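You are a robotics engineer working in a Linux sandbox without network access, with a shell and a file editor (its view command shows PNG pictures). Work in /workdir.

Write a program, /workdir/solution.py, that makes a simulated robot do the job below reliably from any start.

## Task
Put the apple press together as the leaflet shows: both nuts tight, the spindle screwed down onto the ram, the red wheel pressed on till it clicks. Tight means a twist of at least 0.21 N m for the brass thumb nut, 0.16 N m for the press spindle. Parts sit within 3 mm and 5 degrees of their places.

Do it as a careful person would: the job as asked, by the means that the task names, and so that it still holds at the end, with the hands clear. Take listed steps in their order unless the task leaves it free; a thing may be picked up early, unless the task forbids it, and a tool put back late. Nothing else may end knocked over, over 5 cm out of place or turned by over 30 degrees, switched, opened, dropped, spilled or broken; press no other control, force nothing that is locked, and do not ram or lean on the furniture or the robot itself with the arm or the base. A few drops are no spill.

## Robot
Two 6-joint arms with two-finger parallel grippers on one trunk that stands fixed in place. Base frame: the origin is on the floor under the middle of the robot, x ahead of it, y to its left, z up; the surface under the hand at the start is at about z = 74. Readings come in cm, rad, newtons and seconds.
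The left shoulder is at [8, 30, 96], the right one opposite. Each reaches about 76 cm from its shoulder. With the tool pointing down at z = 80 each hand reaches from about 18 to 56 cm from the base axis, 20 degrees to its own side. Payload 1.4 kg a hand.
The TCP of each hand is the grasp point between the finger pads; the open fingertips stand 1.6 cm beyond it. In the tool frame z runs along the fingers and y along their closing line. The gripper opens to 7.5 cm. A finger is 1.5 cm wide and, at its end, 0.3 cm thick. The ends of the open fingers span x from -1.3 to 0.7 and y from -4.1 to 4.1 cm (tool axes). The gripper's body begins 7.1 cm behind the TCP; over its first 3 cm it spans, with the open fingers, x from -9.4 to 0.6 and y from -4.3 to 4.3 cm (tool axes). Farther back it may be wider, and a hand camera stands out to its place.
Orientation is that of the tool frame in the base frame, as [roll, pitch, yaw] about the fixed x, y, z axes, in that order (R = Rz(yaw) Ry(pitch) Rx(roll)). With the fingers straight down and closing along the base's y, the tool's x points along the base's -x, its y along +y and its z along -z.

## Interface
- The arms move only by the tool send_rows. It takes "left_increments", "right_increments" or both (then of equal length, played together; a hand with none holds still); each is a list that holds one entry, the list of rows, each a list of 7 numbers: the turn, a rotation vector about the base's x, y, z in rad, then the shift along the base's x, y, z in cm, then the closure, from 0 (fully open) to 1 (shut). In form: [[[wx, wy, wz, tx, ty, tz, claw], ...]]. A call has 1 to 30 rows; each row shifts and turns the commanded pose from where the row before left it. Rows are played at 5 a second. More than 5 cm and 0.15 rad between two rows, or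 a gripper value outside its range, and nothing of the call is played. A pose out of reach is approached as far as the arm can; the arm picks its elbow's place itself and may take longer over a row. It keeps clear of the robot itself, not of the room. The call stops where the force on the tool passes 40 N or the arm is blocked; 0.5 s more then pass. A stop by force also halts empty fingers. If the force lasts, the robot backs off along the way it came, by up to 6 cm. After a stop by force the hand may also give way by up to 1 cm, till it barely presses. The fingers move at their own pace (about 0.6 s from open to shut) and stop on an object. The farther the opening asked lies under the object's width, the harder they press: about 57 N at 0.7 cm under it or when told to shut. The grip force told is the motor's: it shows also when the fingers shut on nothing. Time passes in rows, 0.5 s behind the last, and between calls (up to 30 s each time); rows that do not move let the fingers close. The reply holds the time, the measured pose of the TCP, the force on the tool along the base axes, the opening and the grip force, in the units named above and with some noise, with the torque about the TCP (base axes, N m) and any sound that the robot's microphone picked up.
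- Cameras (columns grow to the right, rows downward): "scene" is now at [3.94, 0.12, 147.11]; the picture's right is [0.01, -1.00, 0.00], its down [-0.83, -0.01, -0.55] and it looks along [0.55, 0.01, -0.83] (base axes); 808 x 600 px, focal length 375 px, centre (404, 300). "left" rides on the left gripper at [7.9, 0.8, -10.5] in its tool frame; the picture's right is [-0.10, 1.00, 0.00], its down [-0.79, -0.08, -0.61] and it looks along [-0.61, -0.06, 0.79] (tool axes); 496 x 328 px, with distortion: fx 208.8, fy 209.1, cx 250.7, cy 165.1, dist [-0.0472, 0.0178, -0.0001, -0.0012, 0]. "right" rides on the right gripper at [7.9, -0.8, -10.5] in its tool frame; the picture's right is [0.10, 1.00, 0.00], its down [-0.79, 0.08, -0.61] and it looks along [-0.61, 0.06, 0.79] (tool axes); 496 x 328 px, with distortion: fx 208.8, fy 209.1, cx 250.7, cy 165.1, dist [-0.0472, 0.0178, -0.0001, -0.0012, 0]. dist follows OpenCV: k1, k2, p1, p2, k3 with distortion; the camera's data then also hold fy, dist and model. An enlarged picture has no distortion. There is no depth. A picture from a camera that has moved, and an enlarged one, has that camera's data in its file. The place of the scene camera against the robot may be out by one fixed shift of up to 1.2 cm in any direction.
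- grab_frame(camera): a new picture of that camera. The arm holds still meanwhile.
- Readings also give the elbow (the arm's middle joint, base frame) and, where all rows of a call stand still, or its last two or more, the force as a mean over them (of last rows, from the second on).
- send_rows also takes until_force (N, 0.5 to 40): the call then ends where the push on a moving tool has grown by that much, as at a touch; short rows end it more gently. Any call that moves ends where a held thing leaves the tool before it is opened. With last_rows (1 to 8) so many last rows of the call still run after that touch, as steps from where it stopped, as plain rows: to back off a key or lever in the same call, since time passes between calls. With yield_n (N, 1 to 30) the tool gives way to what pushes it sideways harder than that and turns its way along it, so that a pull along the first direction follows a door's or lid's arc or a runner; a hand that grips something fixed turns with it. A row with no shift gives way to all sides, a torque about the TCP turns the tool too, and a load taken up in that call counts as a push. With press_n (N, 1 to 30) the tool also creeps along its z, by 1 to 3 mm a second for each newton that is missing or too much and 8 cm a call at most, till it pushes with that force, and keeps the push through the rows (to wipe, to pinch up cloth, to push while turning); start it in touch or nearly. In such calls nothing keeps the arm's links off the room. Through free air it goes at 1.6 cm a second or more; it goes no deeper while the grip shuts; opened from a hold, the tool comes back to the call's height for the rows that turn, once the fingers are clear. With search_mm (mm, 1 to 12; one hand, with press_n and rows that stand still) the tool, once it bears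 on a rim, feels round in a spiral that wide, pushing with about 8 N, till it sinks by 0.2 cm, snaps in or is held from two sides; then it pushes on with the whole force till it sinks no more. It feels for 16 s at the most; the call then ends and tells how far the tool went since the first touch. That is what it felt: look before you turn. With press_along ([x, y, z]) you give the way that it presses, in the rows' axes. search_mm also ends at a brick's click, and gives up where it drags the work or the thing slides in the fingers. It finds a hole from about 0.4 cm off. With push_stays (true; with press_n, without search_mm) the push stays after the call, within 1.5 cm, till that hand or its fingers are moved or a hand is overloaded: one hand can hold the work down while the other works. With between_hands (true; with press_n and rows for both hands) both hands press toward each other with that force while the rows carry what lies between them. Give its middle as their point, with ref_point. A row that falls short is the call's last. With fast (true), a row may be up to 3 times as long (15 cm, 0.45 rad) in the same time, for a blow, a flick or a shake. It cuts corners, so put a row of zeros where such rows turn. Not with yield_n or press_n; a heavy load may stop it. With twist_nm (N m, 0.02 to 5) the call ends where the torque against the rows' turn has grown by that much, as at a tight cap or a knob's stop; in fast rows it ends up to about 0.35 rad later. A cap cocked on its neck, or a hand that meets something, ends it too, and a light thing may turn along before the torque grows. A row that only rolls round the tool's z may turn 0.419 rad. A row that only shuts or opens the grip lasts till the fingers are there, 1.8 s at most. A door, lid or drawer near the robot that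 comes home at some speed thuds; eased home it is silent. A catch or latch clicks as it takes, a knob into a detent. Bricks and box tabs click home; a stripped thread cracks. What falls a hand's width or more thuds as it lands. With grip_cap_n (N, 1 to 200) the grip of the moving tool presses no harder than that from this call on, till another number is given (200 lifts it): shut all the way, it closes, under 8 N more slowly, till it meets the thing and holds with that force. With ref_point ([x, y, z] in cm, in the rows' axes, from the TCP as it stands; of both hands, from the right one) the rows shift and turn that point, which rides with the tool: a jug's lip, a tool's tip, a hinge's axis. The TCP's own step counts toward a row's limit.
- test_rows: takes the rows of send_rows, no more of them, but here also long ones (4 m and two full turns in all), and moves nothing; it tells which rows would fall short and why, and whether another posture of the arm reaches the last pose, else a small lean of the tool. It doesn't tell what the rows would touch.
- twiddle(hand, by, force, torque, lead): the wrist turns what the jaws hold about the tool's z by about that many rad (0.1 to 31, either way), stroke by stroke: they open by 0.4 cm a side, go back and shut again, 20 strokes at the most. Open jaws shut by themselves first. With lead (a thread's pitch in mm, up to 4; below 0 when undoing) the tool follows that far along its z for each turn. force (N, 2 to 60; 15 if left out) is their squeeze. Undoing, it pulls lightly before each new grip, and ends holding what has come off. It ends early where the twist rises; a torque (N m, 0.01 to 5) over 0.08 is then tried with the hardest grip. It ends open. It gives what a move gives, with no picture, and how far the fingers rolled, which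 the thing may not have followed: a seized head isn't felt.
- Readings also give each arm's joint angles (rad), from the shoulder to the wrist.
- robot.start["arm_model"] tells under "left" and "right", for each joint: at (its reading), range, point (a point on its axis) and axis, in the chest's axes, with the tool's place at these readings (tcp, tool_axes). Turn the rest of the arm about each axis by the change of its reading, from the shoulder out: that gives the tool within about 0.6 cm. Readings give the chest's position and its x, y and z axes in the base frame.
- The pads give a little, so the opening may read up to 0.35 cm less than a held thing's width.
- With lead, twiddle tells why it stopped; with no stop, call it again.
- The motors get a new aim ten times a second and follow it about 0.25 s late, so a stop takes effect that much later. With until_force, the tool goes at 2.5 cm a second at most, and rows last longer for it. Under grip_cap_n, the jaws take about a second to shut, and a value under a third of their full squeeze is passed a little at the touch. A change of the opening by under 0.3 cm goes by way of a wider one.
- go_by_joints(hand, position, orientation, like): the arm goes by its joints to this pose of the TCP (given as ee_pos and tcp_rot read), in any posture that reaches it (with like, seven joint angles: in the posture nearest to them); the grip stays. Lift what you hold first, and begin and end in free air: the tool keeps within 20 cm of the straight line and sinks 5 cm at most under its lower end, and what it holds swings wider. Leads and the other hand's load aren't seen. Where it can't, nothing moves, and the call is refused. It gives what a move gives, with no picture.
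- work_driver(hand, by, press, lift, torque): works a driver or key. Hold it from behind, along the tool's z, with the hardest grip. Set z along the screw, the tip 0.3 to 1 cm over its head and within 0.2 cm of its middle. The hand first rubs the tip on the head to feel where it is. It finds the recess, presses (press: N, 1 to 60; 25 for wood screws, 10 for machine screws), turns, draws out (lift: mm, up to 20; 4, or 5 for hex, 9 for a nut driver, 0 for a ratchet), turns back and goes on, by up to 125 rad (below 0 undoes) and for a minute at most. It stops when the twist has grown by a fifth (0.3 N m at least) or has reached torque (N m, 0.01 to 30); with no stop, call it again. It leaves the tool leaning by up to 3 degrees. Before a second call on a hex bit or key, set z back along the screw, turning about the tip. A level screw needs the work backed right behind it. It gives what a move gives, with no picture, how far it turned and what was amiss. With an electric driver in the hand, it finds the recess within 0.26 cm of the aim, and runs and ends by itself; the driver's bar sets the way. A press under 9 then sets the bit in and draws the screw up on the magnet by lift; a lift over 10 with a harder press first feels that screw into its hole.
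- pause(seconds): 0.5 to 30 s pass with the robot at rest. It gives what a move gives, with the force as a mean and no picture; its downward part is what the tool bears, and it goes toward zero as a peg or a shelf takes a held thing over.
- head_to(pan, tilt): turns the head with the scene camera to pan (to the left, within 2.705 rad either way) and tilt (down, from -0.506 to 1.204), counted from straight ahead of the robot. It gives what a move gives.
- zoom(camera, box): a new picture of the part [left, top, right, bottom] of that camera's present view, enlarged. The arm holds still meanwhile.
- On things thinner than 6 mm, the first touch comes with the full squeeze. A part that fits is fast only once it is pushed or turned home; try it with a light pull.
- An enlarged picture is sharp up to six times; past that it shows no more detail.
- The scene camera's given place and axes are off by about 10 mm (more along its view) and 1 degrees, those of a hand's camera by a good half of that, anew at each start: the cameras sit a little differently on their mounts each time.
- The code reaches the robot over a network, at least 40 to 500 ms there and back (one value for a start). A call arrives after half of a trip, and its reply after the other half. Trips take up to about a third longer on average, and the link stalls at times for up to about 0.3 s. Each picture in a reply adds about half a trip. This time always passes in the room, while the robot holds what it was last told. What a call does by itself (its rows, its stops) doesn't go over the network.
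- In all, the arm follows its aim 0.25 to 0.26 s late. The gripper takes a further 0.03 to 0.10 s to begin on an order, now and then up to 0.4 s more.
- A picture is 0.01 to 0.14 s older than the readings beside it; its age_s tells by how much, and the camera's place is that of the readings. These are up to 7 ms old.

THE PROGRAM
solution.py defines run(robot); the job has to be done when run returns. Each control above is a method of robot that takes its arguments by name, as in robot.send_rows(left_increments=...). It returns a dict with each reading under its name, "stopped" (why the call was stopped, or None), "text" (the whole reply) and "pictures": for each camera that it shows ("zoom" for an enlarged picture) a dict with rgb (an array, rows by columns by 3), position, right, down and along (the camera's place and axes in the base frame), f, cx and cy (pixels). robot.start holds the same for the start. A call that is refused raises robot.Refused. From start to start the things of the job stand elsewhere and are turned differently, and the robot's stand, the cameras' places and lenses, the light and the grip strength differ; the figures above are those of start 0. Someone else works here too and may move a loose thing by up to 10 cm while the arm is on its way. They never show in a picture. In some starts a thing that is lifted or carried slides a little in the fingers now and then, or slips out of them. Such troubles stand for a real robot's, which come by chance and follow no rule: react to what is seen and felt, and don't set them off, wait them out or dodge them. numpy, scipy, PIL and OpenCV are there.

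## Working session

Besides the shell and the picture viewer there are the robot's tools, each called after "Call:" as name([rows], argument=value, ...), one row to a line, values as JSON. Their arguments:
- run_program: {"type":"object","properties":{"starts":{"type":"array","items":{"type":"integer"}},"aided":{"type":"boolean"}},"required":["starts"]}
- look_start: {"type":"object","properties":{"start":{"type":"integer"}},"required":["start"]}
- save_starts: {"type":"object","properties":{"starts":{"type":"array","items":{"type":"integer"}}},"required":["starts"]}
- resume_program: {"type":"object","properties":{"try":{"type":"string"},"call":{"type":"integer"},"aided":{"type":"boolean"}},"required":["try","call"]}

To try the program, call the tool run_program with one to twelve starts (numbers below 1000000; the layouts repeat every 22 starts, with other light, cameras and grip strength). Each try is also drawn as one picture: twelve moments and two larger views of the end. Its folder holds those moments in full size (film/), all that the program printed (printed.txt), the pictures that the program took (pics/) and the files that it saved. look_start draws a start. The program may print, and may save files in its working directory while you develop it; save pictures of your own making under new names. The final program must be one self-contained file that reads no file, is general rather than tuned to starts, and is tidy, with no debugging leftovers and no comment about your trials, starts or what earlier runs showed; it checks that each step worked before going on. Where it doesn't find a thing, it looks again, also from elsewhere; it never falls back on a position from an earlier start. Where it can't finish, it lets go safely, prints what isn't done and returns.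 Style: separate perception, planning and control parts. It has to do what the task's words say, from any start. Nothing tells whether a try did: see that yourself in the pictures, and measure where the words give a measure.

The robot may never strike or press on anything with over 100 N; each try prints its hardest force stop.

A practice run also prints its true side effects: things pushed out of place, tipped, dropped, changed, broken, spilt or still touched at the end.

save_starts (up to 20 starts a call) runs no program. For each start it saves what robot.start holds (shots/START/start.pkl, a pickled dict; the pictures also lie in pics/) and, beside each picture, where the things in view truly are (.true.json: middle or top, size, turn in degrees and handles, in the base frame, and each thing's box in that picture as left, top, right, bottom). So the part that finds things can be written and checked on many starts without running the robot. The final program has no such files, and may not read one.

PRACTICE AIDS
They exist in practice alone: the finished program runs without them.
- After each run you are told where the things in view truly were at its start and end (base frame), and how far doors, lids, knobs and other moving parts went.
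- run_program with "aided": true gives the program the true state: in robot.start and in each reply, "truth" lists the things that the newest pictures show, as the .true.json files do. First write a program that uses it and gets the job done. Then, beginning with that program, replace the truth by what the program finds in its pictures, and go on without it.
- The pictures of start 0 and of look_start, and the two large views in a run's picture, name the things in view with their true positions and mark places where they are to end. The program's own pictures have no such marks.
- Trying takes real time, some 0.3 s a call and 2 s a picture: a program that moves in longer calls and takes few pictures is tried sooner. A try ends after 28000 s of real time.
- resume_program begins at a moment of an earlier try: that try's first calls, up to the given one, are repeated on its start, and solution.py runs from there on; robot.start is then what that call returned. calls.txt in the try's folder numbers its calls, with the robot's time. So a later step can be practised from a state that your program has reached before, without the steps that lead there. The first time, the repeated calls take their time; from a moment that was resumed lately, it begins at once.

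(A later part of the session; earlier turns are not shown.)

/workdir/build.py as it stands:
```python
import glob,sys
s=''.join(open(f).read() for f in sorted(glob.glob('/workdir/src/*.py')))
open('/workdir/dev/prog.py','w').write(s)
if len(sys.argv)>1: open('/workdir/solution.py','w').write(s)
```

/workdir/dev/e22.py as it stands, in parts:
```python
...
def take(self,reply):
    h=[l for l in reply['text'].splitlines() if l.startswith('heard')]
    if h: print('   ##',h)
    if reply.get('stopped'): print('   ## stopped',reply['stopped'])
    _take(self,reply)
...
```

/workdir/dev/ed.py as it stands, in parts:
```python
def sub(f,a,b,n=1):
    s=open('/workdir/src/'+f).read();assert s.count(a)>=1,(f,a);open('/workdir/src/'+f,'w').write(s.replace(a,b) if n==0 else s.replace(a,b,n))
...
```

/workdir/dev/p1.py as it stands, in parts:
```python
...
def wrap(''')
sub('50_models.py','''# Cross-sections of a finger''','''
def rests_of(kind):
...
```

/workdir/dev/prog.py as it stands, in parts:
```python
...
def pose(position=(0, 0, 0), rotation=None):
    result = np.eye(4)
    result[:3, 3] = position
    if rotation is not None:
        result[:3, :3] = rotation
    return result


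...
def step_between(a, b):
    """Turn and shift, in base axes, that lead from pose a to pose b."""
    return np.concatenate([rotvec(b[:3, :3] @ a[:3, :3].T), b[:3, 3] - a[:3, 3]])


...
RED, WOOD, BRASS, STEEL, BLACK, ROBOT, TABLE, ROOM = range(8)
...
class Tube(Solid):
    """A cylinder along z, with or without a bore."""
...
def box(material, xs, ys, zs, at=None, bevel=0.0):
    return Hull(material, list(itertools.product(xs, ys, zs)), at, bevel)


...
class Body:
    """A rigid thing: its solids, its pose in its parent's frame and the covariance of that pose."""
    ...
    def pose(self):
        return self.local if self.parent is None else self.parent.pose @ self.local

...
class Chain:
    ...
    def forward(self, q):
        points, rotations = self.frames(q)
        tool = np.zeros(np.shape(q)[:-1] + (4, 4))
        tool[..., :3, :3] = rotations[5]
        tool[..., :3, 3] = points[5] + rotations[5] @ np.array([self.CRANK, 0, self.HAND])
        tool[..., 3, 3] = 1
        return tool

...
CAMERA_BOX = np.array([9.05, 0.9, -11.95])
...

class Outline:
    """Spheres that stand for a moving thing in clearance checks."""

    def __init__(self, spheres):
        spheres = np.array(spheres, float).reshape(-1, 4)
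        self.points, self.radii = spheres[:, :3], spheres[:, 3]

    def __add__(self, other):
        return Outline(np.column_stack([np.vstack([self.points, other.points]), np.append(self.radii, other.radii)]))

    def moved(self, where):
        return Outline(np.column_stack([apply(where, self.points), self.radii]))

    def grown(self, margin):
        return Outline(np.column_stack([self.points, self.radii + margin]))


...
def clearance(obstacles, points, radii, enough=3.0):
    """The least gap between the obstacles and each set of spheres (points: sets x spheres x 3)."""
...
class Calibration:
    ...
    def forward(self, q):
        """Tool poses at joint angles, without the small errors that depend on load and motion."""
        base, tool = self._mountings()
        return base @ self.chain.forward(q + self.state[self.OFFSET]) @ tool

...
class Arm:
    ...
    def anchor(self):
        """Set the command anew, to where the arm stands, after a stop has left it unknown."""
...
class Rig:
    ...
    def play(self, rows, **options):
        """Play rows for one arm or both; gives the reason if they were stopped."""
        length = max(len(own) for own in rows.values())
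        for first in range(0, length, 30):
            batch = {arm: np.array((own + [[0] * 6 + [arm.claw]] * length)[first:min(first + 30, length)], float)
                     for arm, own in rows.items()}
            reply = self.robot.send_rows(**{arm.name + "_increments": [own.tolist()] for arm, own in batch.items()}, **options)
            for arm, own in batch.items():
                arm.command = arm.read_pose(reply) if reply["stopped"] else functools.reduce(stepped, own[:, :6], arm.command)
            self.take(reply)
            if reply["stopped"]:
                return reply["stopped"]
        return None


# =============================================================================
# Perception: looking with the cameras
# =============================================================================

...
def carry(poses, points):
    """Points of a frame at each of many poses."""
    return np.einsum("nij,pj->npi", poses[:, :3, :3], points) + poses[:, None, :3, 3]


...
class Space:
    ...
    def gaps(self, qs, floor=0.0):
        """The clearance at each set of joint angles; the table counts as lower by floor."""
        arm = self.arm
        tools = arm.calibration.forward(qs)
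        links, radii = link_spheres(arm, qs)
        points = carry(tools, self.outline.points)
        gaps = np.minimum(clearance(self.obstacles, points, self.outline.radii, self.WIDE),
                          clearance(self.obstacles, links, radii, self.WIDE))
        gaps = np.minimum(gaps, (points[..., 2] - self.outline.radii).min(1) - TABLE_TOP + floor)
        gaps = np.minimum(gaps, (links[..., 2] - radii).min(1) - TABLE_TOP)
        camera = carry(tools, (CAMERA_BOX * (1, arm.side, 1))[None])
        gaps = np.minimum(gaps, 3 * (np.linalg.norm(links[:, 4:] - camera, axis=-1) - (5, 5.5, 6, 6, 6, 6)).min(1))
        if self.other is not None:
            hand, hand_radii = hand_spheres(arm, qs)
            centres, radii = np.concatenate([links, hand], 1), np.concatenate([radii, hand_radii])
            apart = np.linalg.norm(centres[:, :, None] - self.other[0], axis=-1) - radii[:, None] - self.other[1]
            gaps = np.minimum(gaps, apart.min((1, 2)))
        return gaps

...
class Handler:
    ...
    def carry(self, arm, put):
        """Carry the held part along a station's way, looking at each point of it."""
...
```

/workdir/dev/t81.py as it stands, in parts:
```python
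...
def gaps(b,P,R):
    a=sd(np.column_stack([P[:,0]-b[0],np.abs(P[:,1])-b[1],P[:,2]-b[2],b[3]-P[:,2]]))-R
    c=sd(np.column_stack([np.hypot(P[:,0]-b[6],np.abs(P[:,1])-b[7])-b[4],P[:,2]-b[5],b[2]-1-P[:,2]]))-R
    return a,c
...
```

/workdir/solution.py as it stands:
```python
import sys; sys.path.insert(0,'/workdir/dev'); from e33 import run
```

View /workdir/v/a.png

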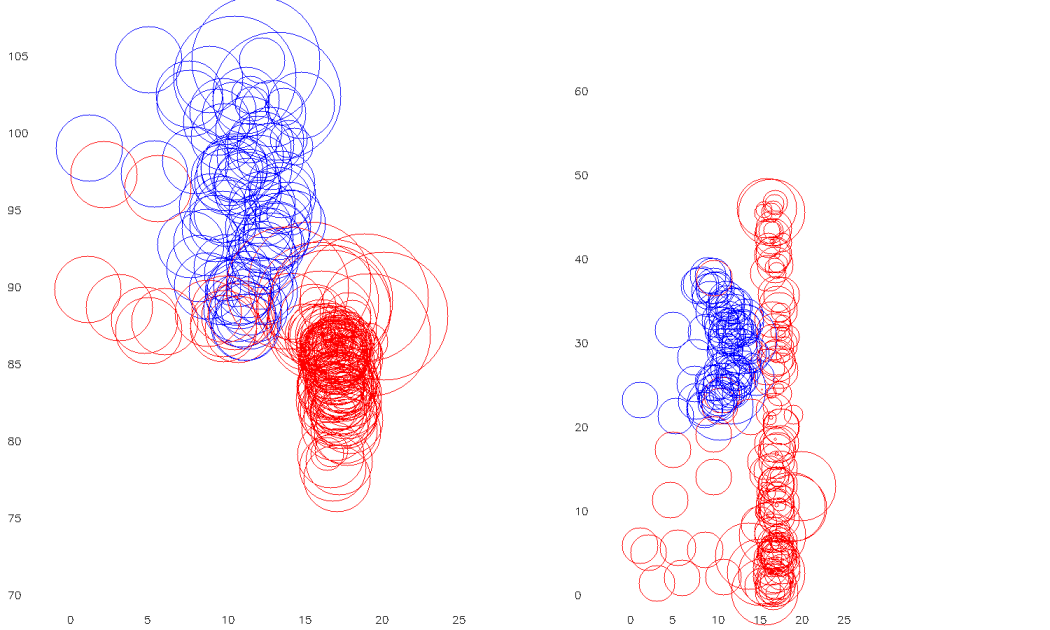

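```bash
cd /workdir/dev; cat ed.py; cat > p3.py <<'EOF'
from ed import *
sub('50_models','''class Outline:
    """Spheres that stand''','''# The robot's own plate, shoulder columns and mast, with the margin that it keeps from them.
TRUNK = Body("trunk", [box(ROBOT, (-20, 17), (-46, 46), (79, 87.5)), Tube(ROBOT, 5, 87, 140),
                       *[Tube(ROBOT, 7, 87, 102, at=pose((5.5, side * 30, 0))) for side in (-1, 1)]])


class Outline:
    """Spheres that stand''')
sub('80_routes','''        camera = carry(tools, (CAMERA_BOX''','''        near = np.flatnonzero(points[..., 0].min(1) < 26)
        if len(near):
            as_read = carry(arm.chain.forward(qs[near]), self.outline.points)
            gaps[near] = np.min([gaps[near], clearance([TRUNK], as_read, self.outline.radii, self.WIDE),
                                 clearance([TRUNK], points[near], self.outline.radii, self.WIDE) + 1], 0)
        camera = carry(tools, (CAMERA_BOX''')
sub('70_arm','''            if reply["stopped"]:
                return reply["stopped"]
        return None''','''            if reply["stopped"]:
                return reply["stopped"]
            for arm in [arm for arm in rows if f"{arm.name} hand out of reach" in reply["text"]]:
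                short_by = np.linalg.norm(step_between(arm.reading, arm.command) * (15, 15, 15, 1, 1, 1))
                arm.anchor()
                if short_by > 2:
                    return "out of reach"
        return None''')
EOF
python3 p3.py; cd ..; python3 - <<'EOF'
s=open('/workdir/dev/e22.py').read()
s=s.replace("if l.startswith('heard')]","if l.startswith('heard') or 'out of reach' in l]")
open('/workdir/dev/e22.py','w').write(s)
EOF
python3 build.py; cat src/57_search.py; ls runs/050_start6 runs/050_start6/pics | head -120; sed -n 1,60p runs/050_start6/log.txt | cut -c1-170
```

```text
def sub(f,a,b,n=1):
    s=open('/workdir/src/'+f).read();assert s.count(a)>=1,(f,a);open('/workdir/src/'+f,'w').write(s.replace(a,b) if n==0 else s.replace(a,b,n))
def cut(f,a,b,new=''):
    s=open('/workdir/src/'+f).read();i=s.index(a);j=s.index(b,i) if b else len(s);open('/workdir/src/'+f,'w').write(s[:i]+new+s[j:])


# =============================================================================
# Perception: finding things anywhere on the table
# =============================================================================

def grid(xs, ys, step, height=TABLE_TOP):
    x, y = np.meshgrid(np.arange(xs[0], xs[1] + 1e-6, step), np.arange(ys[0], ys[1] + 1e-6, step))
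    return np.column_stack([x.ravel(), y.ravel(), np.full(x.size, height)])


def disc(radius):
    return cv2.getStructuringElement(cv2.MORPH_ELLIPSE, (2 * radius + 1, 2 * radius + 1))


@functools.lru_cache(maxsize=None)
def marks_of(kind):
    """Points on a thing and the material that a picture from above shows at each."""
    if kind == "leaflet":
        return apply(LEAFLET_LEAN, [(0, y, z) for y, z in LEAFLET_REDS]), np.full(len(LEAFLET_REDS), RED)
    bodies = [Body(kind, SHAPES[kind])] + [Body("stave", SHAPES["stave"], pose(slot)) for slot in RACK_SLOTS if kind == "rack"]
    middle, reach = bodies[0].bounds()
    random = np.random.default_rng(0)
    points, materials = [], []
    for eye in middle + circle(40, 6) + 55 * Z:
        aims = middle + reach * random.uniform(-1, 1, (300, 3))
        if "hoop" in kind:
            aims[:20] = [random.uniform(lug.low, lug.high) for lug in SHAPES[kind][1:3] * 10]
        rays = unit(aims - eye)
        depth, material = cast(bodies, eye, rays)[:2]
        chosen = np.isfinite(depth) & ((material == RED) | (kind != "press"))
        points.append(eye + rays[chosen] * (depth[chosen, None] + 0.1))
        materials.append(material[chosen])
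    order = random.permutation(sum(map(len, points)))[:160]
    return np.vstack(points)[order], np.concatenate(materials)[order]


class Clues:
    """What a view shows of each material that the known bodies don't account for."""

    STEP = 2

    def __init__(self, view):
        self.view = view
        size = tuple(int(n) for n in view.size // self.STEP)
        smooth = cv2.GaussianBlur(view.image.mean(2), (0, 0), 1.1)
        slope = np.hypot(cv2.Sobel(smooth, cv2.CV_32F, 1, 0), cv2.Sobel(smooth, cv2.CV_32F, 0, 1)) / 8
        busy = cv2.resize(ramp(slope, 0.011, 0.022), size, interpolation=cv2.INTER_AREA)
        busy = cv2.morphologyEx(cv2.dilate(busy, disc(1)), cv2.MORPH_CLOSE, disc(3))
        colours = cv2.resize(view.image, size, interpolation=cv2.INTER_AREA)
        self.odds = material_odds(colours)
        self.odds[ROOM] = self.odds[ROBOT] = 1
        self.grey = self.odds[TABLE].copy()
        self.odds[TABLE] *= (1 - busy) * ramp(np.ptp(colours, axis=2), 0.12, 0.07) * ramp(colours.mean(2), 0.35, 0.5)
        self.shown = self.odds[:BLACK + 1].copy()
        self.shown[STEEL] *= np.maximum(busy, ramp(colours.mean(2), 0.6, 0.5))
        self.depth = np.full(size[::-1], np.inf)
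        self.table = self._table_outline()
        self.known = np.where(self.table, TABLE, ROOM)
        self.gains = None

    def _table_outline(self):
        plain = cv2.morphologyEx((self.odds[TABLE] > 0.6).astype(np.uint8), cv2.MORPH_OPEN, disc(4))
        count, labels, sizes, _ = cv2.connectedComponentsWithStats(plain)
        points = grid((38, 80), (-50, 50), 1.5)
        votes = np.bincount(labels[self._cells(points[self.view.shows(points)])[0]], minlength=count)
        votes[0] = 0
        outline = np.zeros_like(plain)
        if votes.any():
            table = np.isin(labels, np.flatnonzero(votes > 0.03 * votes.max()))
            cv2.fillConvexPoly(outline, cv2.convexHull(cv2.findNonZero(table.astype(np.uint8))), 1)
        return outline > 0

    def _cells(self, points):
        pixels, depth = self.view.project(points)
        cells = np.clip((pixels + 0.5) / self.STEP, 0, np.array(self.depth.shape[::-1]) - 1).astype(int)
        return (cells[..., 1], cells[..., 0]), np.where(np.all(np.abs(pixels + 0.5 - (cells + 0.5) * self.STEP) < 2, -1), depth, np.inf)

    def explain(self, bodies):
        eye, along = self.view.camera.position, self.view.camera.pose[:3, 2]
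        for body in bodies:
            (rows, columns), _ = self._cells(corners_of(body))
            window = np.s_[rows.min():rows.max() + 1, columns.min():columns.max() + 1]
            rows, columns = np.mgrid[window]
            rays = self.view.rays((np.column_stack([columns.ravel(), rows.ravel()]) + 0.5) * self.STEP - 0.5)
            depth, material = cast([body], eye, rays)[:2]
            depth = (depth * np.abs(rays @ along)).reshape(rows.shape)
            self.known[window] = np.where(depth < self.depth[window], material.reshape(rows.shape), self.known[window])
            self.depth[window] = np.minimum(depth, self.depth[window])
        self.gains = None

    def gain(self, points, materials):
        """From 1, where a point would explain something new, to -1, where the picture speaks against it."""
        if self.gains is None:
            explained = np.max([cv2.dilate((self.known == m).astype(np.uint8), disc(3)) * odds for m, odds in enumerate(self.odds)], 0)
            standing = np.isfinite(self.depth).astype(np.uint8)
            explained = np.maximum(explained, (cv2.dilate(standing, disc(6)) - standing) * self.grey)
            self.gains = self.shown * (1 - explained) - 0.8 * (1 - self.shown)
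        cells, depth = self._cells(points)
        return np.where((depth > 3) & (depth < self.depth[cells] + 0.3), self.gains[(materials, *cells)], 0)

    def on_table(self, points):
        """Whether some points lie on the table, with nothing unknown on them."""
        cells, depth = self._cells(points)
        plain = (self.odds[TABLE][cells] > 0.5) | (cv2.dilate(np.isfinite(self.depth).astype(np.uint8), disc(6))[cells] > 0)
        return np.isfinite(depth) & self.table[cells] & plain


def likely_poses(clues, kind, rest, places, count):
    """The places and yaws at which a thing, resting in some way, explains the most, with their scores."""
    points, materials = marks_of(kind)
    points = apply(rest, points)
    period = PERIODS[kind] if rest[2, 2] > 0.99 else 2 * np.pi
    size = np.linalg.norm(points[:, :2], axis=1).max()
    yaws = np.arange(0, max(period, 1e-6), np.clip(0.9 / size, 3 * DEG, 30 * DEG))

    def scores(spots, turns, chosen):
        turned_points = np.einsum("nij,pj->npi", rot(np.outer(yaws, Z)), points[chosen]).astype(np.float32)
        where = places[spots, None].astype(np.float32) + turned_points[turns]
        return sum(clue.gain(where, materials[chosen]).mean(1) for clue in clues)

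    spots, turns = (index.ravel() for index in np.mgrid[:len(places), :len(yaws)])
    for used, kept in ((4, 40000), (16, 2000), (160, 2000)):
        score = scores(spots, turns, slice(used))
        best = np.argsort(-score)[:kept]
        spots, turns, score = spots[best], turns[best], score[best]
    found = []
    while len(found) < count and len(score) and score[0] > 0.08:
        found.append((score[0], upright(*places[spots[0]], yaws[turns[0]]) @ rest))
        apart = (np.linalg.norm(places[spots] - places[spots[0]], axis=1) > max(1.2, 0.3 * size)) \
            | (np.abs(wrap(yaws[turns] - yaws[turns[0]], max(period, 1e-6))) > 25 * DEG)
        spots, turns, score = spots[apart], turns[apart], score[apart]
    return found


def resting_spread(part, shift, turn):
    """Covariance of a thing that can only slide and turn on what it stands on."""
    if part.askew:
        return spread(max(turn, 2), max(shift, 0.2))
    is_round = not PERIODS[part.kind] and tilt_of(part.pose) < 0.1
    return spread((0.05, 0.05, 0 if is_round else turn), (shift, shift, 0.01))


def find(kind, clues, bodies, places, rests=(np.eye(4),), count=4):
    """The best fitting thing of a kind that the clues hold, or None."""
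    guesses = sorted((guess for rest in rests for guess in likely_poses(clues, kind, rest, places, count)), key=lambda g: -g[0])
    best, best_merit = None, 0
    for score, where in guesses[:2 * count]:
        if score < 0.45 * guesses[0][0] or best_merit > 1.25 * score + 0.5:
            break
        part = Part(kind, where)
        part.cov = resting_spread(part, 0.5, 12 if kind == "spindle" else 7)
        fit = Fit([clue.view for clue in clues], [part], bodies + [part], [part], passes=2)
        points, materials = marks_of(kind)
        score = sum(clue.gain(apply(part.pose, points), materials).mean() for clue in clues)
        part.merit = score + fit.support[part]
        if score > 0.12 and fit.support[part] > 0.55 and fit.seen[part] > 12 and part.merit > best_merit:
            best, best_merit = part, part.merit
    return best
runs/050_start6:
calls.txt
end.pkl
film
film.png
log.txt
ov_000.jpg
ov_001.jpg
ov_002.jpg
ov_003.jpg
ov_004.jpg
ov_005.jpg
ov_006.jpg
ov_007.jpg
ov_008.jpg
ov_009.jpg
ov_010.jpg
ov_011.jpg
ov_012.jpg
ov_013.jpg
ov_014.jpg
ov_015.jpg
ov_016.jpg
ov_017.jpg
ov_018.jpg
ov_019.jpg
ov_020.jpg
ov_021.jpg
ov_022.jpg
ov_023.jpg
ov_024.jpg
pan_011.jpg
pan_025.jpg
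pics
printed.txt
s01.pkl
solution.py

runs/050_start6/pics:
000_left.json
000_left.png
000_right.json
000_right.png
000_scene.json
000_scene.png
003_zoom.json
003_zoom.png
004_zoom.json
004_zoom.png
006_zoom.json
006_zoom.png
007_zoom.json
007_zoom.png
008_zoom.json
008_zoom.png
009_zoom.json
009_zoom.png
012_zoom.json
012_zoom.png
013_zoom.json
013_zoom.png
015_zoom.json
015_zoom.png
018_zoom.json
018_zoom.png
020_zoom.json
020_zoom.png
024_zoom.json
024_zoom.png
026_zoom.json
026_zoom.png
030_zoom.json
030_zoom.png
031_zoom.json
031_zoom.png
034_zoom.json
034_zoom.png
036_zoom.json
036_zoom.png
039_zoom.json
039_zoom.png
042_zoom.json
042_zoom.png
045_zoom.json
045_zoom.png
048_zoom.json
048_zoom.png
049_zoom.json
049_zoom.png
053_zoom.json
053_zoom.png
055_zoom.json
055_zoom.png
061_zoom.json
061_zoom.png
062_zoom.json
062_zoom.png
063_zoom.json
063_zoom.png
064_zoom.json
064_zoom.png
069_zoom.json
069_zoom.png
070_zoom.json
070_zoom.png
071_zoom.json
071_zoom.png
072_zoom.json
072_zoom.png
073_zoom.json
073_zoom.png
074_zoom.json
074_zoom.png
077_zoom.json
077_zoom.png
078_zoom.json
078_zoom.png
082_zoom.json
082_zoom.png
083_zoom.json
 fix 0 r ok press 0.87/326 | hand turn [-0.1 -1.   2. ] shift [-0.73 -0.87  0.18] | 0.1s
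 fix 1 r ok press 0.81/261 | hand turn [ 0.5 -0.4 -0.1] shift [-0.06 -0.24 -0.2 ] | 0.1s
 fix 2 r ok press 0.89/326 | hand turn [-0.3 -0.   0. ] shift [ 0.03 -0.13 -0.2 ] | 0.1s
 fix 3 r ok press 0.88/314 | hand turn [-0.1  0.   0.2] shift [-0.13 -0.14 -0.03] | 0.1s
 fix 4 l ok press 0.91/391 | hand turn [-1.3  0.   0.3] shift [-0.72 -1.09  0.02] | 0.1s
 fix 5 l ok press 0.91/335 | hand turn [1.1 0.8 0.3] shift [ 0.13  0.18 -0.4 ] | 0.1s
 fix 6 l ok press 0.89/377 | hand turn [ 0.2 -0.2  0.1] shift [-0.14  0.11  0.06] | 0.1s
 fix 7 l ok press 0.89/338 | hand turn [ 0.2  0.  -0.1] shift [-0.15  0.13 -0.07] | 0.1s
 fix 8 l ok press 0.86/111 | hand turn [ 0.   0.2 -0. ] shift [-0.2  -0.04 -0.07] | 0.1s
  search nut None
  search spindle None
 fix 9 r ok press 0.88/272 | hand turn [ 0.1 -0.1  0.1] shift [0.09 0.02 0.12] | 0.2s
  search nut None
  search spindle (array([ 57.4, -14.6,  74.5]), 82, np.float32(1.500073), False)
 fix 10 l ok press 0.89/224 | hand turn [-0.1  0.   0.1] shift [-0.12  0.09 -0.  ] | 0.2s
   rests nut 0 90 4 6
  search nut (array([45.6, 23.6, 74. ]), 0, np.float32(0.77730304), False)
READY True call 48 t 106 missing []
   press [51.3 -6.  74. ] 0
   leaflet [75.2 -1.7 74.4] 0
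   rack [38.7 21.  74. ] 0
   beam [ 33.2 -35.   74. ] 89
   ram [ 49.3 -28.1  74. ] 0
   block [ 42.8 -38.1  74. ] 90
   wheel [ 56.7 -57.8  74. ] 0
   black hoop [61.4 31.7 74. ] 40
   flanged hoop [ 67.6 -37.   74. ] 161
   nut [36.  -9.3 74. ] 0
   spindle [ 57.4 -14.6  74.5] 47
   nut [45.6 23.6 74. ] 0
== STEP 1 stave call 48 t 106 real 09:43:41
  there? spindle [ 57.5 -14.7  74.5] ['0.04/24'] vis 0.51
 panorama 11
  there? spindle [ 57.3 -14.6  74.5] ['0.10/29'] vis 0.41
  there? nut [45.6 23.6 74. ] ['0.00/0'] vis 0.03
  search spindle None
 fix 11 l ok press 0.88/120 | hand turn [-0. -0.  0.] shift [ 0.06 -0.1   0.03] | 0.1s
  search spindle None
 fix 12 r ok press 0.88/270 | hand turn [ 0.1 -0.   0. ] shift [ 0.01 -0.03  0.04] | 0.1s
  search spindle (array([66.7, -4.2, 74.5]), 82, np.float32(1.483541), False)
PLAN stave right w 2.4 lean -50 pinch [0.  0.  8.2] early 0 -0.3/-0.1 from [33.5 14.7 74.6] to [54.1 -1.1 78. ] seat
   reach 0 turn [ 0.4 -0.4  0.2] shift [0.14 0.08 0.52] F [0.6 5.2 0.9] w 3.6
 fix 13 r ok rack 0.98/41 stave 0.99/99 | hand turn [-0.1 -0.1  0.2] shift [-0.19  0.02 -0.05] | turn [-0.  -0.   0.2] shift [0.01 0.01 0.  ] 0.2s
   reach 1 turn [ 0.4 -0.1 -0.2] shift [0.17 0.1  0.13] F [-0.7  0.7  1.5] w 3.6
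   reach 5 turn [-0.4  0.1 -0. ] shift [-0.08 -0.15 -0.  ] F [0.  1.1 1.1] w 3.6
   closed 2.31 2.4
   reach 0 turn [-0.  -0.2  0.2] shift [-0.11  0.13  0.26] F [5.5 1.1 3.3] w 2.31
 fix 15 r ok press 0.96/1027 stave 0.88/174 | hand turn [-0.1  0.   0.1] shift [ 0.13 -0.1  -0.06] | turn [ 0.3  0.1 -0.1] shift [ 0.04 -0.06 -0.1 ] 0.2s
   room [0.47 0.5 ] [1.5 1.5]
   reach 1 turn [ 0.  -0.2  0.3] shift [0.01 0.09 0.06] F [6.8 0.7 2.6] w 2.31
 fix 17 r ok press 0.96/1581 stave 0.92/172 | hand turn [-0.1 -0.   0. ] shift [ 0.03  0.   -0.06] | turn [0.6 0.  0. ] shift [ 0.01 -0.06 -0.03] 0.3s
   room [0.47 0.5 ] [1.41 1.41]
   reach 3 turn [ 0.2 -0.2 -0.2] shift [0.22 0.01 0.19] F [-6.8 -2.9  0.4] w 2.31
 fix 19 r ok press 0.95/1789 stave 0.91/168 | hand turn [ 0. -0. -0.] shift [ 0.08 -0.1   0.05] | turn [ 0.4 -0.  -0.1] shift [ 0.   -0.07 -0.01] 0.3s
 fix 21 r ok press 0.95/1752 stave 0.91/166 | hand turn [-0.   0.1 -0. ] shift [-0.04 -0.01 -0.04] | turn [ 0.4  0.1 -0. ] shift [-0.01 -0.05  0.01] 0.3s
   before dip [-0.01  0.02] [-0.19 -0.18  0.2 ] h 0.76
   after dip [0.01 0.08 1.22] [ 0.39 -1.48  0.25]
   lowered [-0.08  0.04  0.06] [-0.03 -0.15  0.05]
 fix 23 r ok press 0.94/1815 stave 0.97/192 | hand turn [ 0.  -0.1  0. ] shift [-0.02  0.12 -0.  ] | turn [-0.1  0.1  0.3] shift [ 0.05  0.01 -0.06] 0.3s
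   INSPECT stave [-0.06  0.05  0.26] [ 0.05  0.01 -0.06]Traceback (most recent call last):
  File "/workdir/dev/p3.py", line 2, in <module>
    sub('50_models','''class Outline:
    ~~~^^^^^^^^^^^^^^^^^^^^^^^^^^^^^^
        """Spheres that stand''','''# The robot's own plate, shoulder columns and mast, with the margin that it keeps from them.
        ^^^^^^^^^^^^^^^^^^^^^^^^^^^^^^^^^^^^^^^^^^^^^^^^^^^^^^^^^^^^^^^^^^^^^^^^^^^^^^^^^^^^^^^^^^^^^^^^^^^^^^^^^^^^^^^^^^^^^^^^
    ...<4 lines>...
    class Outline:
    ^^^^^^^^^^^^^^
        """Spheres that stand''')
        ^^^^^^^^^^^^^^^^^^^^^^^^^
  File "/workdir/dev/ed.py", line 2, in sub
    s=open('/workdir/src/'+f).read();assert s.count(a)>=1,(f,a);open('/workdir/src/'+f,'w').write(s.replace(a,b) if n==0 else s.replace(a,b,n))
      ~~~~^^^^^^^^^^^^^^^^^^^
FileNotFoundError: [Errno 2] No such file or directory: '/workdir/src/50_models'
```

```bash
cd /workdir/dev; sed -i "s/sub('\([0-9]*_[a-z]*\)'/sub('\1.py'/" p3.py; python3 p3.py; cd ..; python3 build.py; python3 - <<'EOF'
import cv2,numpy as np
d='/workdir/runs/050_start6/'
a=cv2.imread(d+'pan_011.jpg');print(a.shape)
h,w=a.shape[:2];a=a[int(h*.15):int(h*.9),int(w*.25):int(w*.85)]
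b=[cv2.imread(d+'pics/%03d_zoom.png'%k) for k in (39,42,45)]
W=1300;a=cv2.resize(a,(W,int(a.shape[0]*W/a.shape[1])),interpolation=cv2.INTER_AREA)
b=[cv2.resize(x,(int(x.shape[1]*330/x.shape[0]),330)) for x in b];b=np.hstack(b);b=cv2.resize(b,(W,int(330*W/b.shape[1])))
cv2.imwrite('/workdir/v/a.png',np.vstack([a,b]))
EOF
```

```text
(1200, 2424, 3)
```

View /workdir/v/a.png

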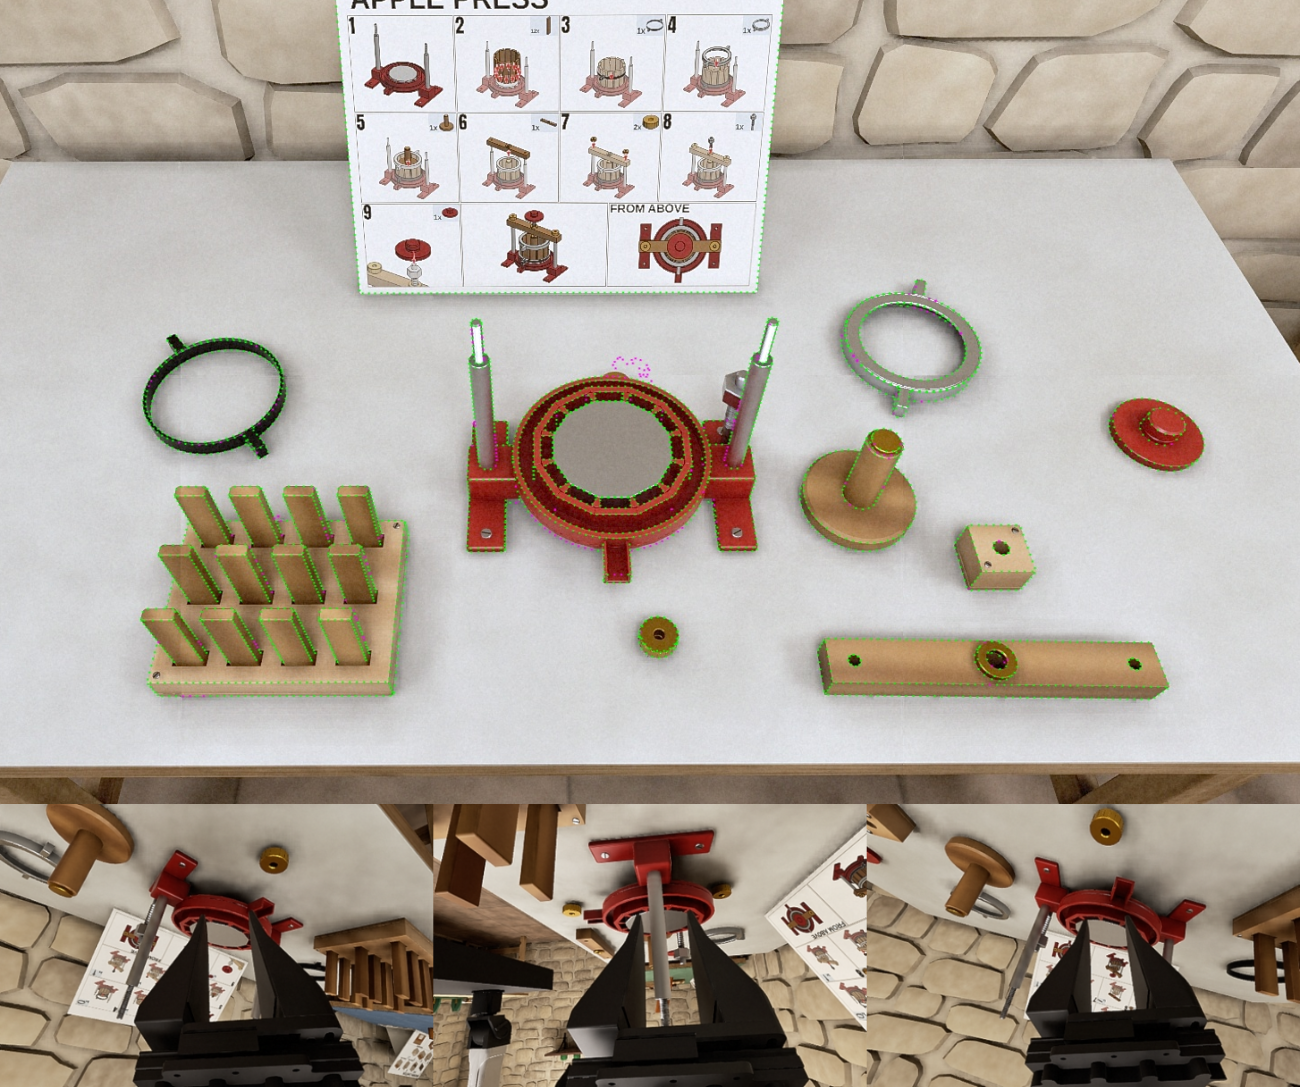

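```bash
cd /workdir; cat src/40_edges.py; cat dev/t54.py; cat dev/t73.py; sed -n 28,56p runs/050_start6/calls.txt | tr '\n' ';'
```

```text
# =============================================================================
# Perception: fitting the models' edges to pictures
# =============================================================================

def ramp(value, low, high):
    return np.clip((value - low) / (high - low), 0, 1)


def material_odds(rgb):
    """How well each colour suits each material (first axis), from 0 to 1."""
    r, g, b = np.moveaxis(rgb, -1, 0)
    value = np.maximum(np.maximum(r, g), b)
    coloured = ramp((r - b) / (value + 0.06), 0.15, 0.3)
    yellowish = ramp((g - b) / np.maximum(r - b, 0.02), 0.2, 0.36)
    dark = ramp(value, 0.42, 0.24) * (1 - coloured)
    wood = coloured * yellowish
    red = np.maximum(coloured * (1 - yellowish), ramp(value, 0.14, 0.08))
    return np.stack([red, wood, np.maximum(wood, 0.5 * dark), 1 - 0.85 * coloured, np.maximum(dark, ramp(value, 0.3, 0.15)),
                     dark, (1 - coloured) * ramp(value, 0.1, 0.3), np.full_like(r, 0.8)])


class Camera(Body):
    """A camera, with the gains that make the table look plain grey in its pictures."""

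    def __init__(self, name, picture, where, parent=None):
        super().__init__(name, [], where, parent, spread(0.7, 0.7))
        self.f, self.centre = picture["f"], np.array([picture["cx"], picture["cy"]])
        self.size = np.array(np.shape(picture["rgb"])[1::-1], float)
        self.gain = np.ones(3)

    def frame_round(self, points, border, zoom):
        """The box to enlarge, by zoom at the most, so as to see some points with a border in cm."""
        seen = apply(inv(self.pose), points)
        pixels = np.vstack([(seen[:, :2] + sign * border) * self.f / np.maximum(seen[:, 2:], 3) for sign in (-1, 1)])
        low, high = (np.clip(corner + self.centre, 0, self.size) for corner in (pixels.min(0), pixels.max(0)))
        half = np.clip(np.max((high - low) / self.size), 1 / zoom, 1) * self.size / 2
        middle = np.clip((low + high) / 2, half, self.size - half)
        return [*(middle - half), *(middle + half)]

    def balance(self, view, table_points):
        colours = view.sample(view.project(table_points[view.shows(table_points)])[0][None])[0]
        change = 0.76 / np.median(colours[colours.sum(1) >= np.percentile(colours.sum(1), 40)], 0)
        self.gain = self.gain * change
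        view.image *= change.astype(np.float32)


def camera_pose(picture):
    u, _, vt = np.linalg.svd(np.column_stack([picture["right"], picture["down"], picture["along"]]))
    return pose(picture["position"], u @ vt)


class View:
    """One picture without distortion, and the camera body that it was taken from."""

    def __init__(self, picture, camera):
        self.image = np.asarray(picture["rgb"], np.float32) * (camera.gain / 255).astype(np.float32)
        self.f = float(picture["f"])
        self.centre = np.array([picture["cx"], picture["cy"]], float) - 0.5
        self.size = np.array(self.image.shape[1::-1])
        self.camera = camera

    def project(self, points):
        """Pixels and depths of points."""
        p = apply(inv(self.camera.pose), points)
        return self.centre + self.f * p[..., :2] / np.maximum(p[..., 2:], 1e-3), p[..., 2]

    def rays(self, pixels):
        flat = (np.asarray(pixels, float) - self.centre) / self.f
        return unit(np.concatenate([flat, np.ones(flat.shape[:-1] + (1,))], -1)) @ self.camera.pose[:3, :3].T

    def on_plane(self, pixels, height):
        eye, rays = self.camera.position, self.rays(pixels)
        return eye + rays * ((height - eye[2]) / np.minimum(rays[..., 2], -1e-3))[..., None]

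    def shows(self, points, border=4):
        pixels, depth = self.project(points)
        return (depth > 2) & np.all((pixels > border) & (pixels < self.size - 1 - border), -1)

    def sample(self, pixels):
        flat = pixels.reshape(len(pixels), -1, 2).astype(np.float32)
        colours = cv2.remap(self.image, flat[..., 0], flat[..., 1], cv2.INTER_LINEAR, borderMode=cv2.BORDER_REPLICATE)
        return colours.reshape(pixels.shape[:-1] + (3,))


def cast(bodies, eye, rays):
    """Distance, material, normal and body number of what each ray meets first."""
    depth, material = np.full(len(rays), np.inf), np.full(len(rays), ROOM)
    normal, owner = np.zeros((len(rays), 3)), np.full(len(rays), -1)
    for number, body in enumerate(bodies):
        if not body.solids:
            continue
        where = body.pose
        local_eye, local_rays = apply(inv(where), eye), rays @ where[:3, :3]
        offsets = np.array([s.centre for s in body.solids]) - local_eye
        limits = np.sum(offsets ** 2, 1) - np.array([s.reach for s in body.solids]) ** 2
        near = (local_rays @ offsets.T > np.sqrt(np.maximum(limits, 0))) | (limits < 0)
        for k in np.flatnonzero(near.any(0)):
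            chosen = np.flatnonzero(near[:, k])
            t, normals = body.solids[k].hit(local_eye, local_rays[chosen])
            first = t < depth[chosen]
            chosen = chosen[first]
            depth[chosen], normal[chosen] = t[first], normals[first] @ where[:3, :3].T
            material[chosen], owner[chosen] = body.solids[k].material, number
    return depth, material, normal, owner


class Edges:
    """The edge points of some bodies that a view should show, with what lies on their two sides."""

    def __init__(self, view, targets, bodies, spacing):
        eye = view.camera.position
        pieces = []
        for number, body in enumerate(targets):
            where = body.pose
            local_eye = apply(inv(where), eye)
            for solid in body.solids:
                step = max(spacing * np.linalg.norm(solid.centre - local_eye) / view.f, 0.15)
                p, t, insets = solid.edges(local_eye, step)
                pieces.append((apply(where, p), t @ where[:3, :3].T, insets @ where[:3, :3].T, np.full(len(p), number)))
        points, tangents, insets, owner = map(np.concatenate, zip(*pieces))
        sight = unit(points - eye)
        keep = np.flatnonzero(view.shows(points) & (np.abs(np.sum(sight * tangents, 1)) < 0.98))
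        length = np.linalg.norm(points[keep] - eye, axis=1)
        keep = keep[cast(bodies, eye, sight[keep])[0] > length - 0.08]
        across = unit(np.cross(sight[keep], tangents[keep]))
        sides = [cast(bodies, eye, unit(sight[keep] + sign * 1.6 / view.f * across)) for sign in (-1, 1)]
        (depth_a, material_a, normal_a, _), (depth_b, material_b, normal_b, _) = sides
        length = np.linalg.norm(points[keep] - eye, axis=1)
        gap = np.abs(np.minimum(depth_a, 1e3) - np.minimum(depth_b, 1e3))
        real = (material_a != material_b) | (np.sum(normal_a * normal_b, 1) < 0.6) | (gap > 1.5)
        real &= np.minimum(depth_a, depth_b) > length - 1.2
        keep = keep[real]
        self.points, self.owner = points[keep] + insets[keep], owner[keep]
        self.materials = np.stack([material_a[real], material_b[real]], 1)
        self.pixels, self.depth = view.project(self.points)
        along = unit(view.project(self.points + 0.01 * tangents[keep])[0] - self.pixels)
        self.normals = along[:, ::-1] * (1, -1)
        ahead = view.project(self.points + 0.01 * across[real])[0] - self.pixels
        self.normals *= np.sign(np.sum(ahead * self.normals, 1))[:, None]
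        scale = view.f / self.depth[:, None]
        slant = np.sum(self.normals * (self.pixels - view.centre), 1, keepdims=True) / view.f
        self.gradient = (scale * np.hstack([self.normals, -slant])) @ view.camera.pose[:3, :3].T

    def search(self, view, reach, count=4):
        """Offsets and weights of the likeliest picture edges across each point, within its reach in pixels."""
        widest = int(np.max(reach))
        steps = np.arange(-widest - 3, widest + 4)
        line = self.pixels[:, None] + steps[:, None] * self.normals[:, None]
        along = 1.3 * self.normals[:, None, ::-1] * (1, -1)
        colours = (view.sample(line - along) + view.sample(line) + view.sample(line + along)) / 3
        change = np.linalg.norm(colours[:, 2:] - colours[:, :-2], axis=-1)
        before, middle, after = change[:, 1:-3], change[:, 2:-2], change[:, 3:-1]
        odds = material_odds(colours)
        rows = np.arange(len(line))
        first, second = odds[self.materials[:, 0], rows], odds[self.materials[:, 1], rows]
        suits = (0.04 + 0.96 * np.maximum(first[:, :-6], first[:, 1:-5])) \
            * (0.04 + 0.96 * np.maximum(second[:, 6:], second[:, 5:-1]))
        faint = 0.03 + 0.05 * colours[:, 3:-3].mean(-1)
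        inside = np.all((line[:, 3:-3] > 1) & (line[:, 3:-3] < view.size - 2), -1) \
            & (np.abs(steps[3:-3]) <= np.reshape(reach, (-1, 1)))
        weight = middle ** 2 / (middle ** 2 + (2 * faint) ** 2) * suits * inside \
            * ((middle >= before) & (middle > after) & (middle > 0.6 * faint))
        offset = steps[3:-3] + 0.5 * (before - after) / np.minimum(before - 2 * middle + after, -1e-6)
        best = np.argsort(-weight, 1)[:, :count]
        weights = np.take_along_axis(weight, best, 1)
        return np.where(weights > 0, np.take_along_axis(offset, best, 1), 0), weights


class Fit:
    """Moves the free bodies, within their covariances, till the targets' edges meet those in the views."""

    OUTLIER = 0.06
    REDUNDANCY = 6.0

    def __init__(self, views, targets, bodies, free, passes=3, seek=True):
        self.views, self.targets, self.bodies, self.free = views, targets, bodies, free
        self.start = [body.local for body in free]
        self.root = block_diag(*[np.linalg.cholesky(body.cov + 1e-12 * np.eye(6)) for body in free])
        self.state = np.zeros(len(self.root))
        self.cov = np.eye(len(self.root))
        self.support = {body: 0.0 for body in targets}
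        self.seen = {body: 0 for body in targets}
        self.expected = {body: 0 for body in targets}
        self.random = np.random.default_rng(0)
        doubt = np.eye(len(self.root)) * seek
        for turn in range(passes):
            if not self._measure(doubt, 9 if turn == 0 else 6):
                break
            self.state = self._seek(doubt) if seek and turn == 0 else self._settle(self.state, (3, 2, 1.4, 1, 1, 1))
            self._place()
            self._judge()
            doubt = 4 * self.cov + 0.01 * seek * np.eye(len(self.root))

    def _measure(self, doubt, spacing):
        """Linearise every edge point's offset and look for picture edges near it."""
        parts = []
        for view in self.views:
            edges = Edges(view, self.targets, self.bodies, spacing)
            if len(edges.points) < 3:
                continue
            jacobian = np.hstack([self._slopes(view, edges, body) for body in self.free]) @ self.root
            deviation = np.sqrt(np.sum(jacobian @ doubt * jacobian, 1))
            reach = np.clip(3 * np.minimum(deviation, np.percentile(deviation, 96)) + 3, 5, 90)
            offsets, weights = edges.search(view, reach, 7 if reach.max() > 12 else 3)
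            noise = np.hypot(0.5, 0.025 * view.f / edges.depth)
            parts.append((jacobian, offsets + (jacobian @ self.state)[:, None], weights, noise, edges.owner))
        if parts:
            width = max(part[1].shape[1] for part in parts)
            self.jacobian, self.noise, self.owner = (np.concatenate([p[k] for p in parts]) for k in (0, 3, 4))
            self.offsets, self.weights = (
                np.vstack([np.pad(p[k], ((0, 0), (0, width - p[k].shape[1]))) for p in parts]) for k in (1, 2))
        return bool(parts)

    def _slopes(self, view, edges, body):
        moves = np.array([body in target.lineage() for target in self.targets], float)[edges.owner]
        moves -= body in view.camera.lineage()
        axes = np.eye(3) if body.parent is None else body.parent.pose[:3, :3]
        turning = np.cross(edges.points - body.position, edges.gradient)
        return moves[:, None] * np.hstack([turning @ axes, edges.gradient @ axes])

    def _matches(self, state, width):
        errors = self.offsets - (self.jacobian @ state)[:, None]
        return errors, self.weights * np.exp(-0.5 * (errors / width[:, None]) ** 2)

    def _score(self, state):
        matches = self._matches(state, 1.5 * self.noise)[1].max(1)
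        return np.sum(np.log1p(matches / self.OUTLIER)) / self.REDUNDANCY - 0.5 * state @ state

    def _settle(self, state, widths):
        for width in widths:
            sigma = self.noise * width
            errors, matches = self._matches(state, 1.5 * sigma)
            shares = matches / (self.OUTLIER + matches.sum(1, keepdims=True)) / (sigma ** 2 * self.REDUNDANCY)[:, None]
            self.information = (self.jacobian.T * shares.sum(1)) @ self.jacobian + np.eye(len(state))
            state = state + np.linalg.solve(self.information, self.jacobian.T @ np.sum(shares * errors, 1) - state)
        return state

    def _seek(self, doubt):
        """Try many states at random, and settle the most promising ones."""
        rows = self.random.permutation(len(self.noise))[:300]
        jacobian, offsets, weights = self.jacobian[rows], self.offsets[rows], self.weights[rows]
        width = np.maximum(0.2 * np.linalg.norm(jacobian, axis=1), 1.5 * self.noise[rows])
        states = self.random.standard_normal((1200, len(self.state))) * self.random.uniform(0.4, 1.4, (1200, 1))
        for shrink in (0.25, 0.12, 0):
            errors = ((offsets - (states @ jacobian.T)[..., None]) / width[:, None]).astype(np.float32)
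            scores = np.log1p((weights * np.exp(-0.5 * errors ** 2)).max(2) / 0.2).sum(1) - 0.5 * np.sum(states ** 2, 1)
            best = states[np.argsort(-scores)[:12]]
            states = np.vstack([best, np.repeat(best, 30, 0) + shrink * self.random.standard_normal((360, len(doubt)))])
            width = np.maximum(0.6 * width, 1.5 * self.noise[rows])
        coarse = max(np.median(width / self.noise[rows]), 2)
        schedule = np.concatenate([np.geomspace(coarse, 1, 8), [1, 1]])
        settled = [self._settle(state, schedule) for state in [self.state, *best[:8]]]
        return self._scan(self._settle(max(settled, key=self._score), (1,)))

    def _scan(self, state):
        """Search along the directions that mostly unmatched edges would tell about, such as a stave's length."""
        possible = (self.jacobian.T / (self.REDUNDANCY * self.noise ** 2)) @ self.jacobian + np.eye(len(state))
        for direction in unit(eigh(possible, self.information)[1].T[:-3:-1]):
            line = state + np.outer(np.linspace(-3, 3, 61), direction)
            state = self._settle(max(line, key=self._score), (1.5, 1, 1))
        return state

    def _place(self):
        for body, start, step in zip(self.free, self.start, (self.root @ self.state).reshape(-1, 6)):
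            body.local = stepped(start, step)

    def _judge(self):
        self.cov = np.linalg.inv(self.information)
        found = self._matches(self.state, 2 * self.noise)[1].max(1) > 0.12
        for number, body in enumerate(self.targets):
            own = found[self.owner == number]
            self.expected[body], self.seen[body] = len(own), int(own.sum())
            self.support[body] = float(own.sum() / max(len(own), 1))

    def evidence(self):
        """How much the edges speak for the fit: each one that is met closely counts for it, each other against it."""
        return np.sum(np.log((self._matches(self.state, self.noise)[1].max(1) + 0.03) / 0.2)) if any(self.expected.values()) else 0.0

    def bears_out(self, bodies, needed):
        """Whether enough was found of each of some bodies, so far as the views should show them."""
        return all(self.support[body] > needed for body in bodies if self.expected[body] > 10)

    def _rows(self, body):
        return self.root[6 * self.free.index(body):][:6]

    def covariance(self, body):
        return self._rows(body) @ self.cov @ self._rows(body).T

    def recall(self, body, local, cov):
        """Take in where a body was seen before, unless it has clearly moved since."""
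        miss, trust = step_between(body.local, local), np.linalg.inv(self.covariance(body) + cov)
        if miss @ trust @ miss < 20:
            gain = self.cov @ self._rows(body).T @ trust
            self.state, self.cov = self.state + gain @ miss, self.cov - gain @ self._rows(body) @ self.cov
            self._place()

    def undo(self):
        for body, start in zip(self.free, self.start):
            body.local = start
from e22 import *
import json
from PIL import Image
def pic(run,k):
    d=json.load(open('/workdir/runs/%s/pics/%03d_zoom.json'%(run,k)));d=d.get('camera',d);d['rgb']=np.array(Image.open('/workdir/runs/%s/pics/%03d_zoom.png'%(run,k)).convert('RGB'));return d
def loadj(p):
    j=pickle.load(open('/workdir/runs/'+p,'rb'));fresh(j);return j
if __name__=='__main__':
    j=loadj('046_start6/ready.pkl');print(pic('046_start6',49).keys())
    W=j.world
    for p in [W.one('spindle'),W.all('nut')[1]]: W.parts.remove(p)
    it=iter((3,4,5,7,8,9));j.sight._zoom=lambda n,f:pic('046_start6',next(it))
    v=j.sight.panorama();t=time.time()
    j.survey.search([j.survey.clues_in(v)]);print(time.time()-t)
    for k,arm in ((49,j.rig.left),(55,j.rig.right)):
        j.sight._zoom=lambda n,f:pic('046_start6',k)
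        v=j.sight.hand_view(arm);j.survey.search([j.survey.clues_in(v)])
    for kind in ('nut','spindle'):
        p=W.all(kind)[-1];print(p.position)
        later=j._later(p);src=resting_place(kind,p.pose)
        print('ease now',j.planner.ease(kind,src,W.obstacles(p)),'later',j.planner.ease(kind,src,W.obstacles(p)+later),j.planner.shut_in(p,later))
        t=time.time();m=j._aside(p);print(time.time()-t);m and tell(m)
from t54 import *
def prep(j):
    j.planner.eye=np.array([4,0,147.]);j.at_hand=set();j.clearings=0;j.stirred=False;return j
if __name__=='__main__':
  for run in ('048_start4/s01.pkl','048_start13/s01.pkl','047_start3/s01.pkl','047_start1/s01.pkl','046_start6/ready.pkl'):
    j=prep(loadj(run));W=j.world
    if 'start6' in run:
        ns=W.all('nut');print([n.position for n in ns],W.one('spindle') and W.one('spindle').position)
        for n in ns[1:]: W.parts.remove(n)
        W.parts.append(Part('nut',upright(61.5,-6.7,74)))
        if W.one('spindle'): W.parts.remove(W.one('spindle'))
    for k in range(4):
        t=time.time();m=j._clearing_move();print(run,'%.1fs'%(time.time()-t))
        if not m: break
        tell(m)
        if isinstance(m.station,Stroke): s=m.station;print('   push',s.part.kind,s.part.position,s.shift);s.part.local=shifted(s.part.pose,s.shift)
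        else: m.part.local=m.put.where
28 55.2 s send_rows;29 55.4 s zoom;30 59.0 s send_rows;31 59.2 s zoom;32 66.2 s send_rows;33 66.3 s zoom;34 72.1 s send_rows;35 72.3 s zoom;36 77.5 s send_rows;37 77.7 s zoom;38 78.0 s zoom;39 84.9 s send_rows;40 89.8 s send_rows;41 89.9 s zoom;42 90.3 s zoom;43 97.4 s send_rows;44 104.1 s send_rows;45 105.5 s send_rows;46 105.7 s zoom;47 106.0 s zoom;48 107.7 s zoom;49 126.2 s zoom;50 133.1 s send_rows;51 134.4 s send_rows;52 134.5 s zoom;53 134.8 s zoom;54 135.0 s zoom;55 135.2 s zoom;56 135.5 s zoom;
```

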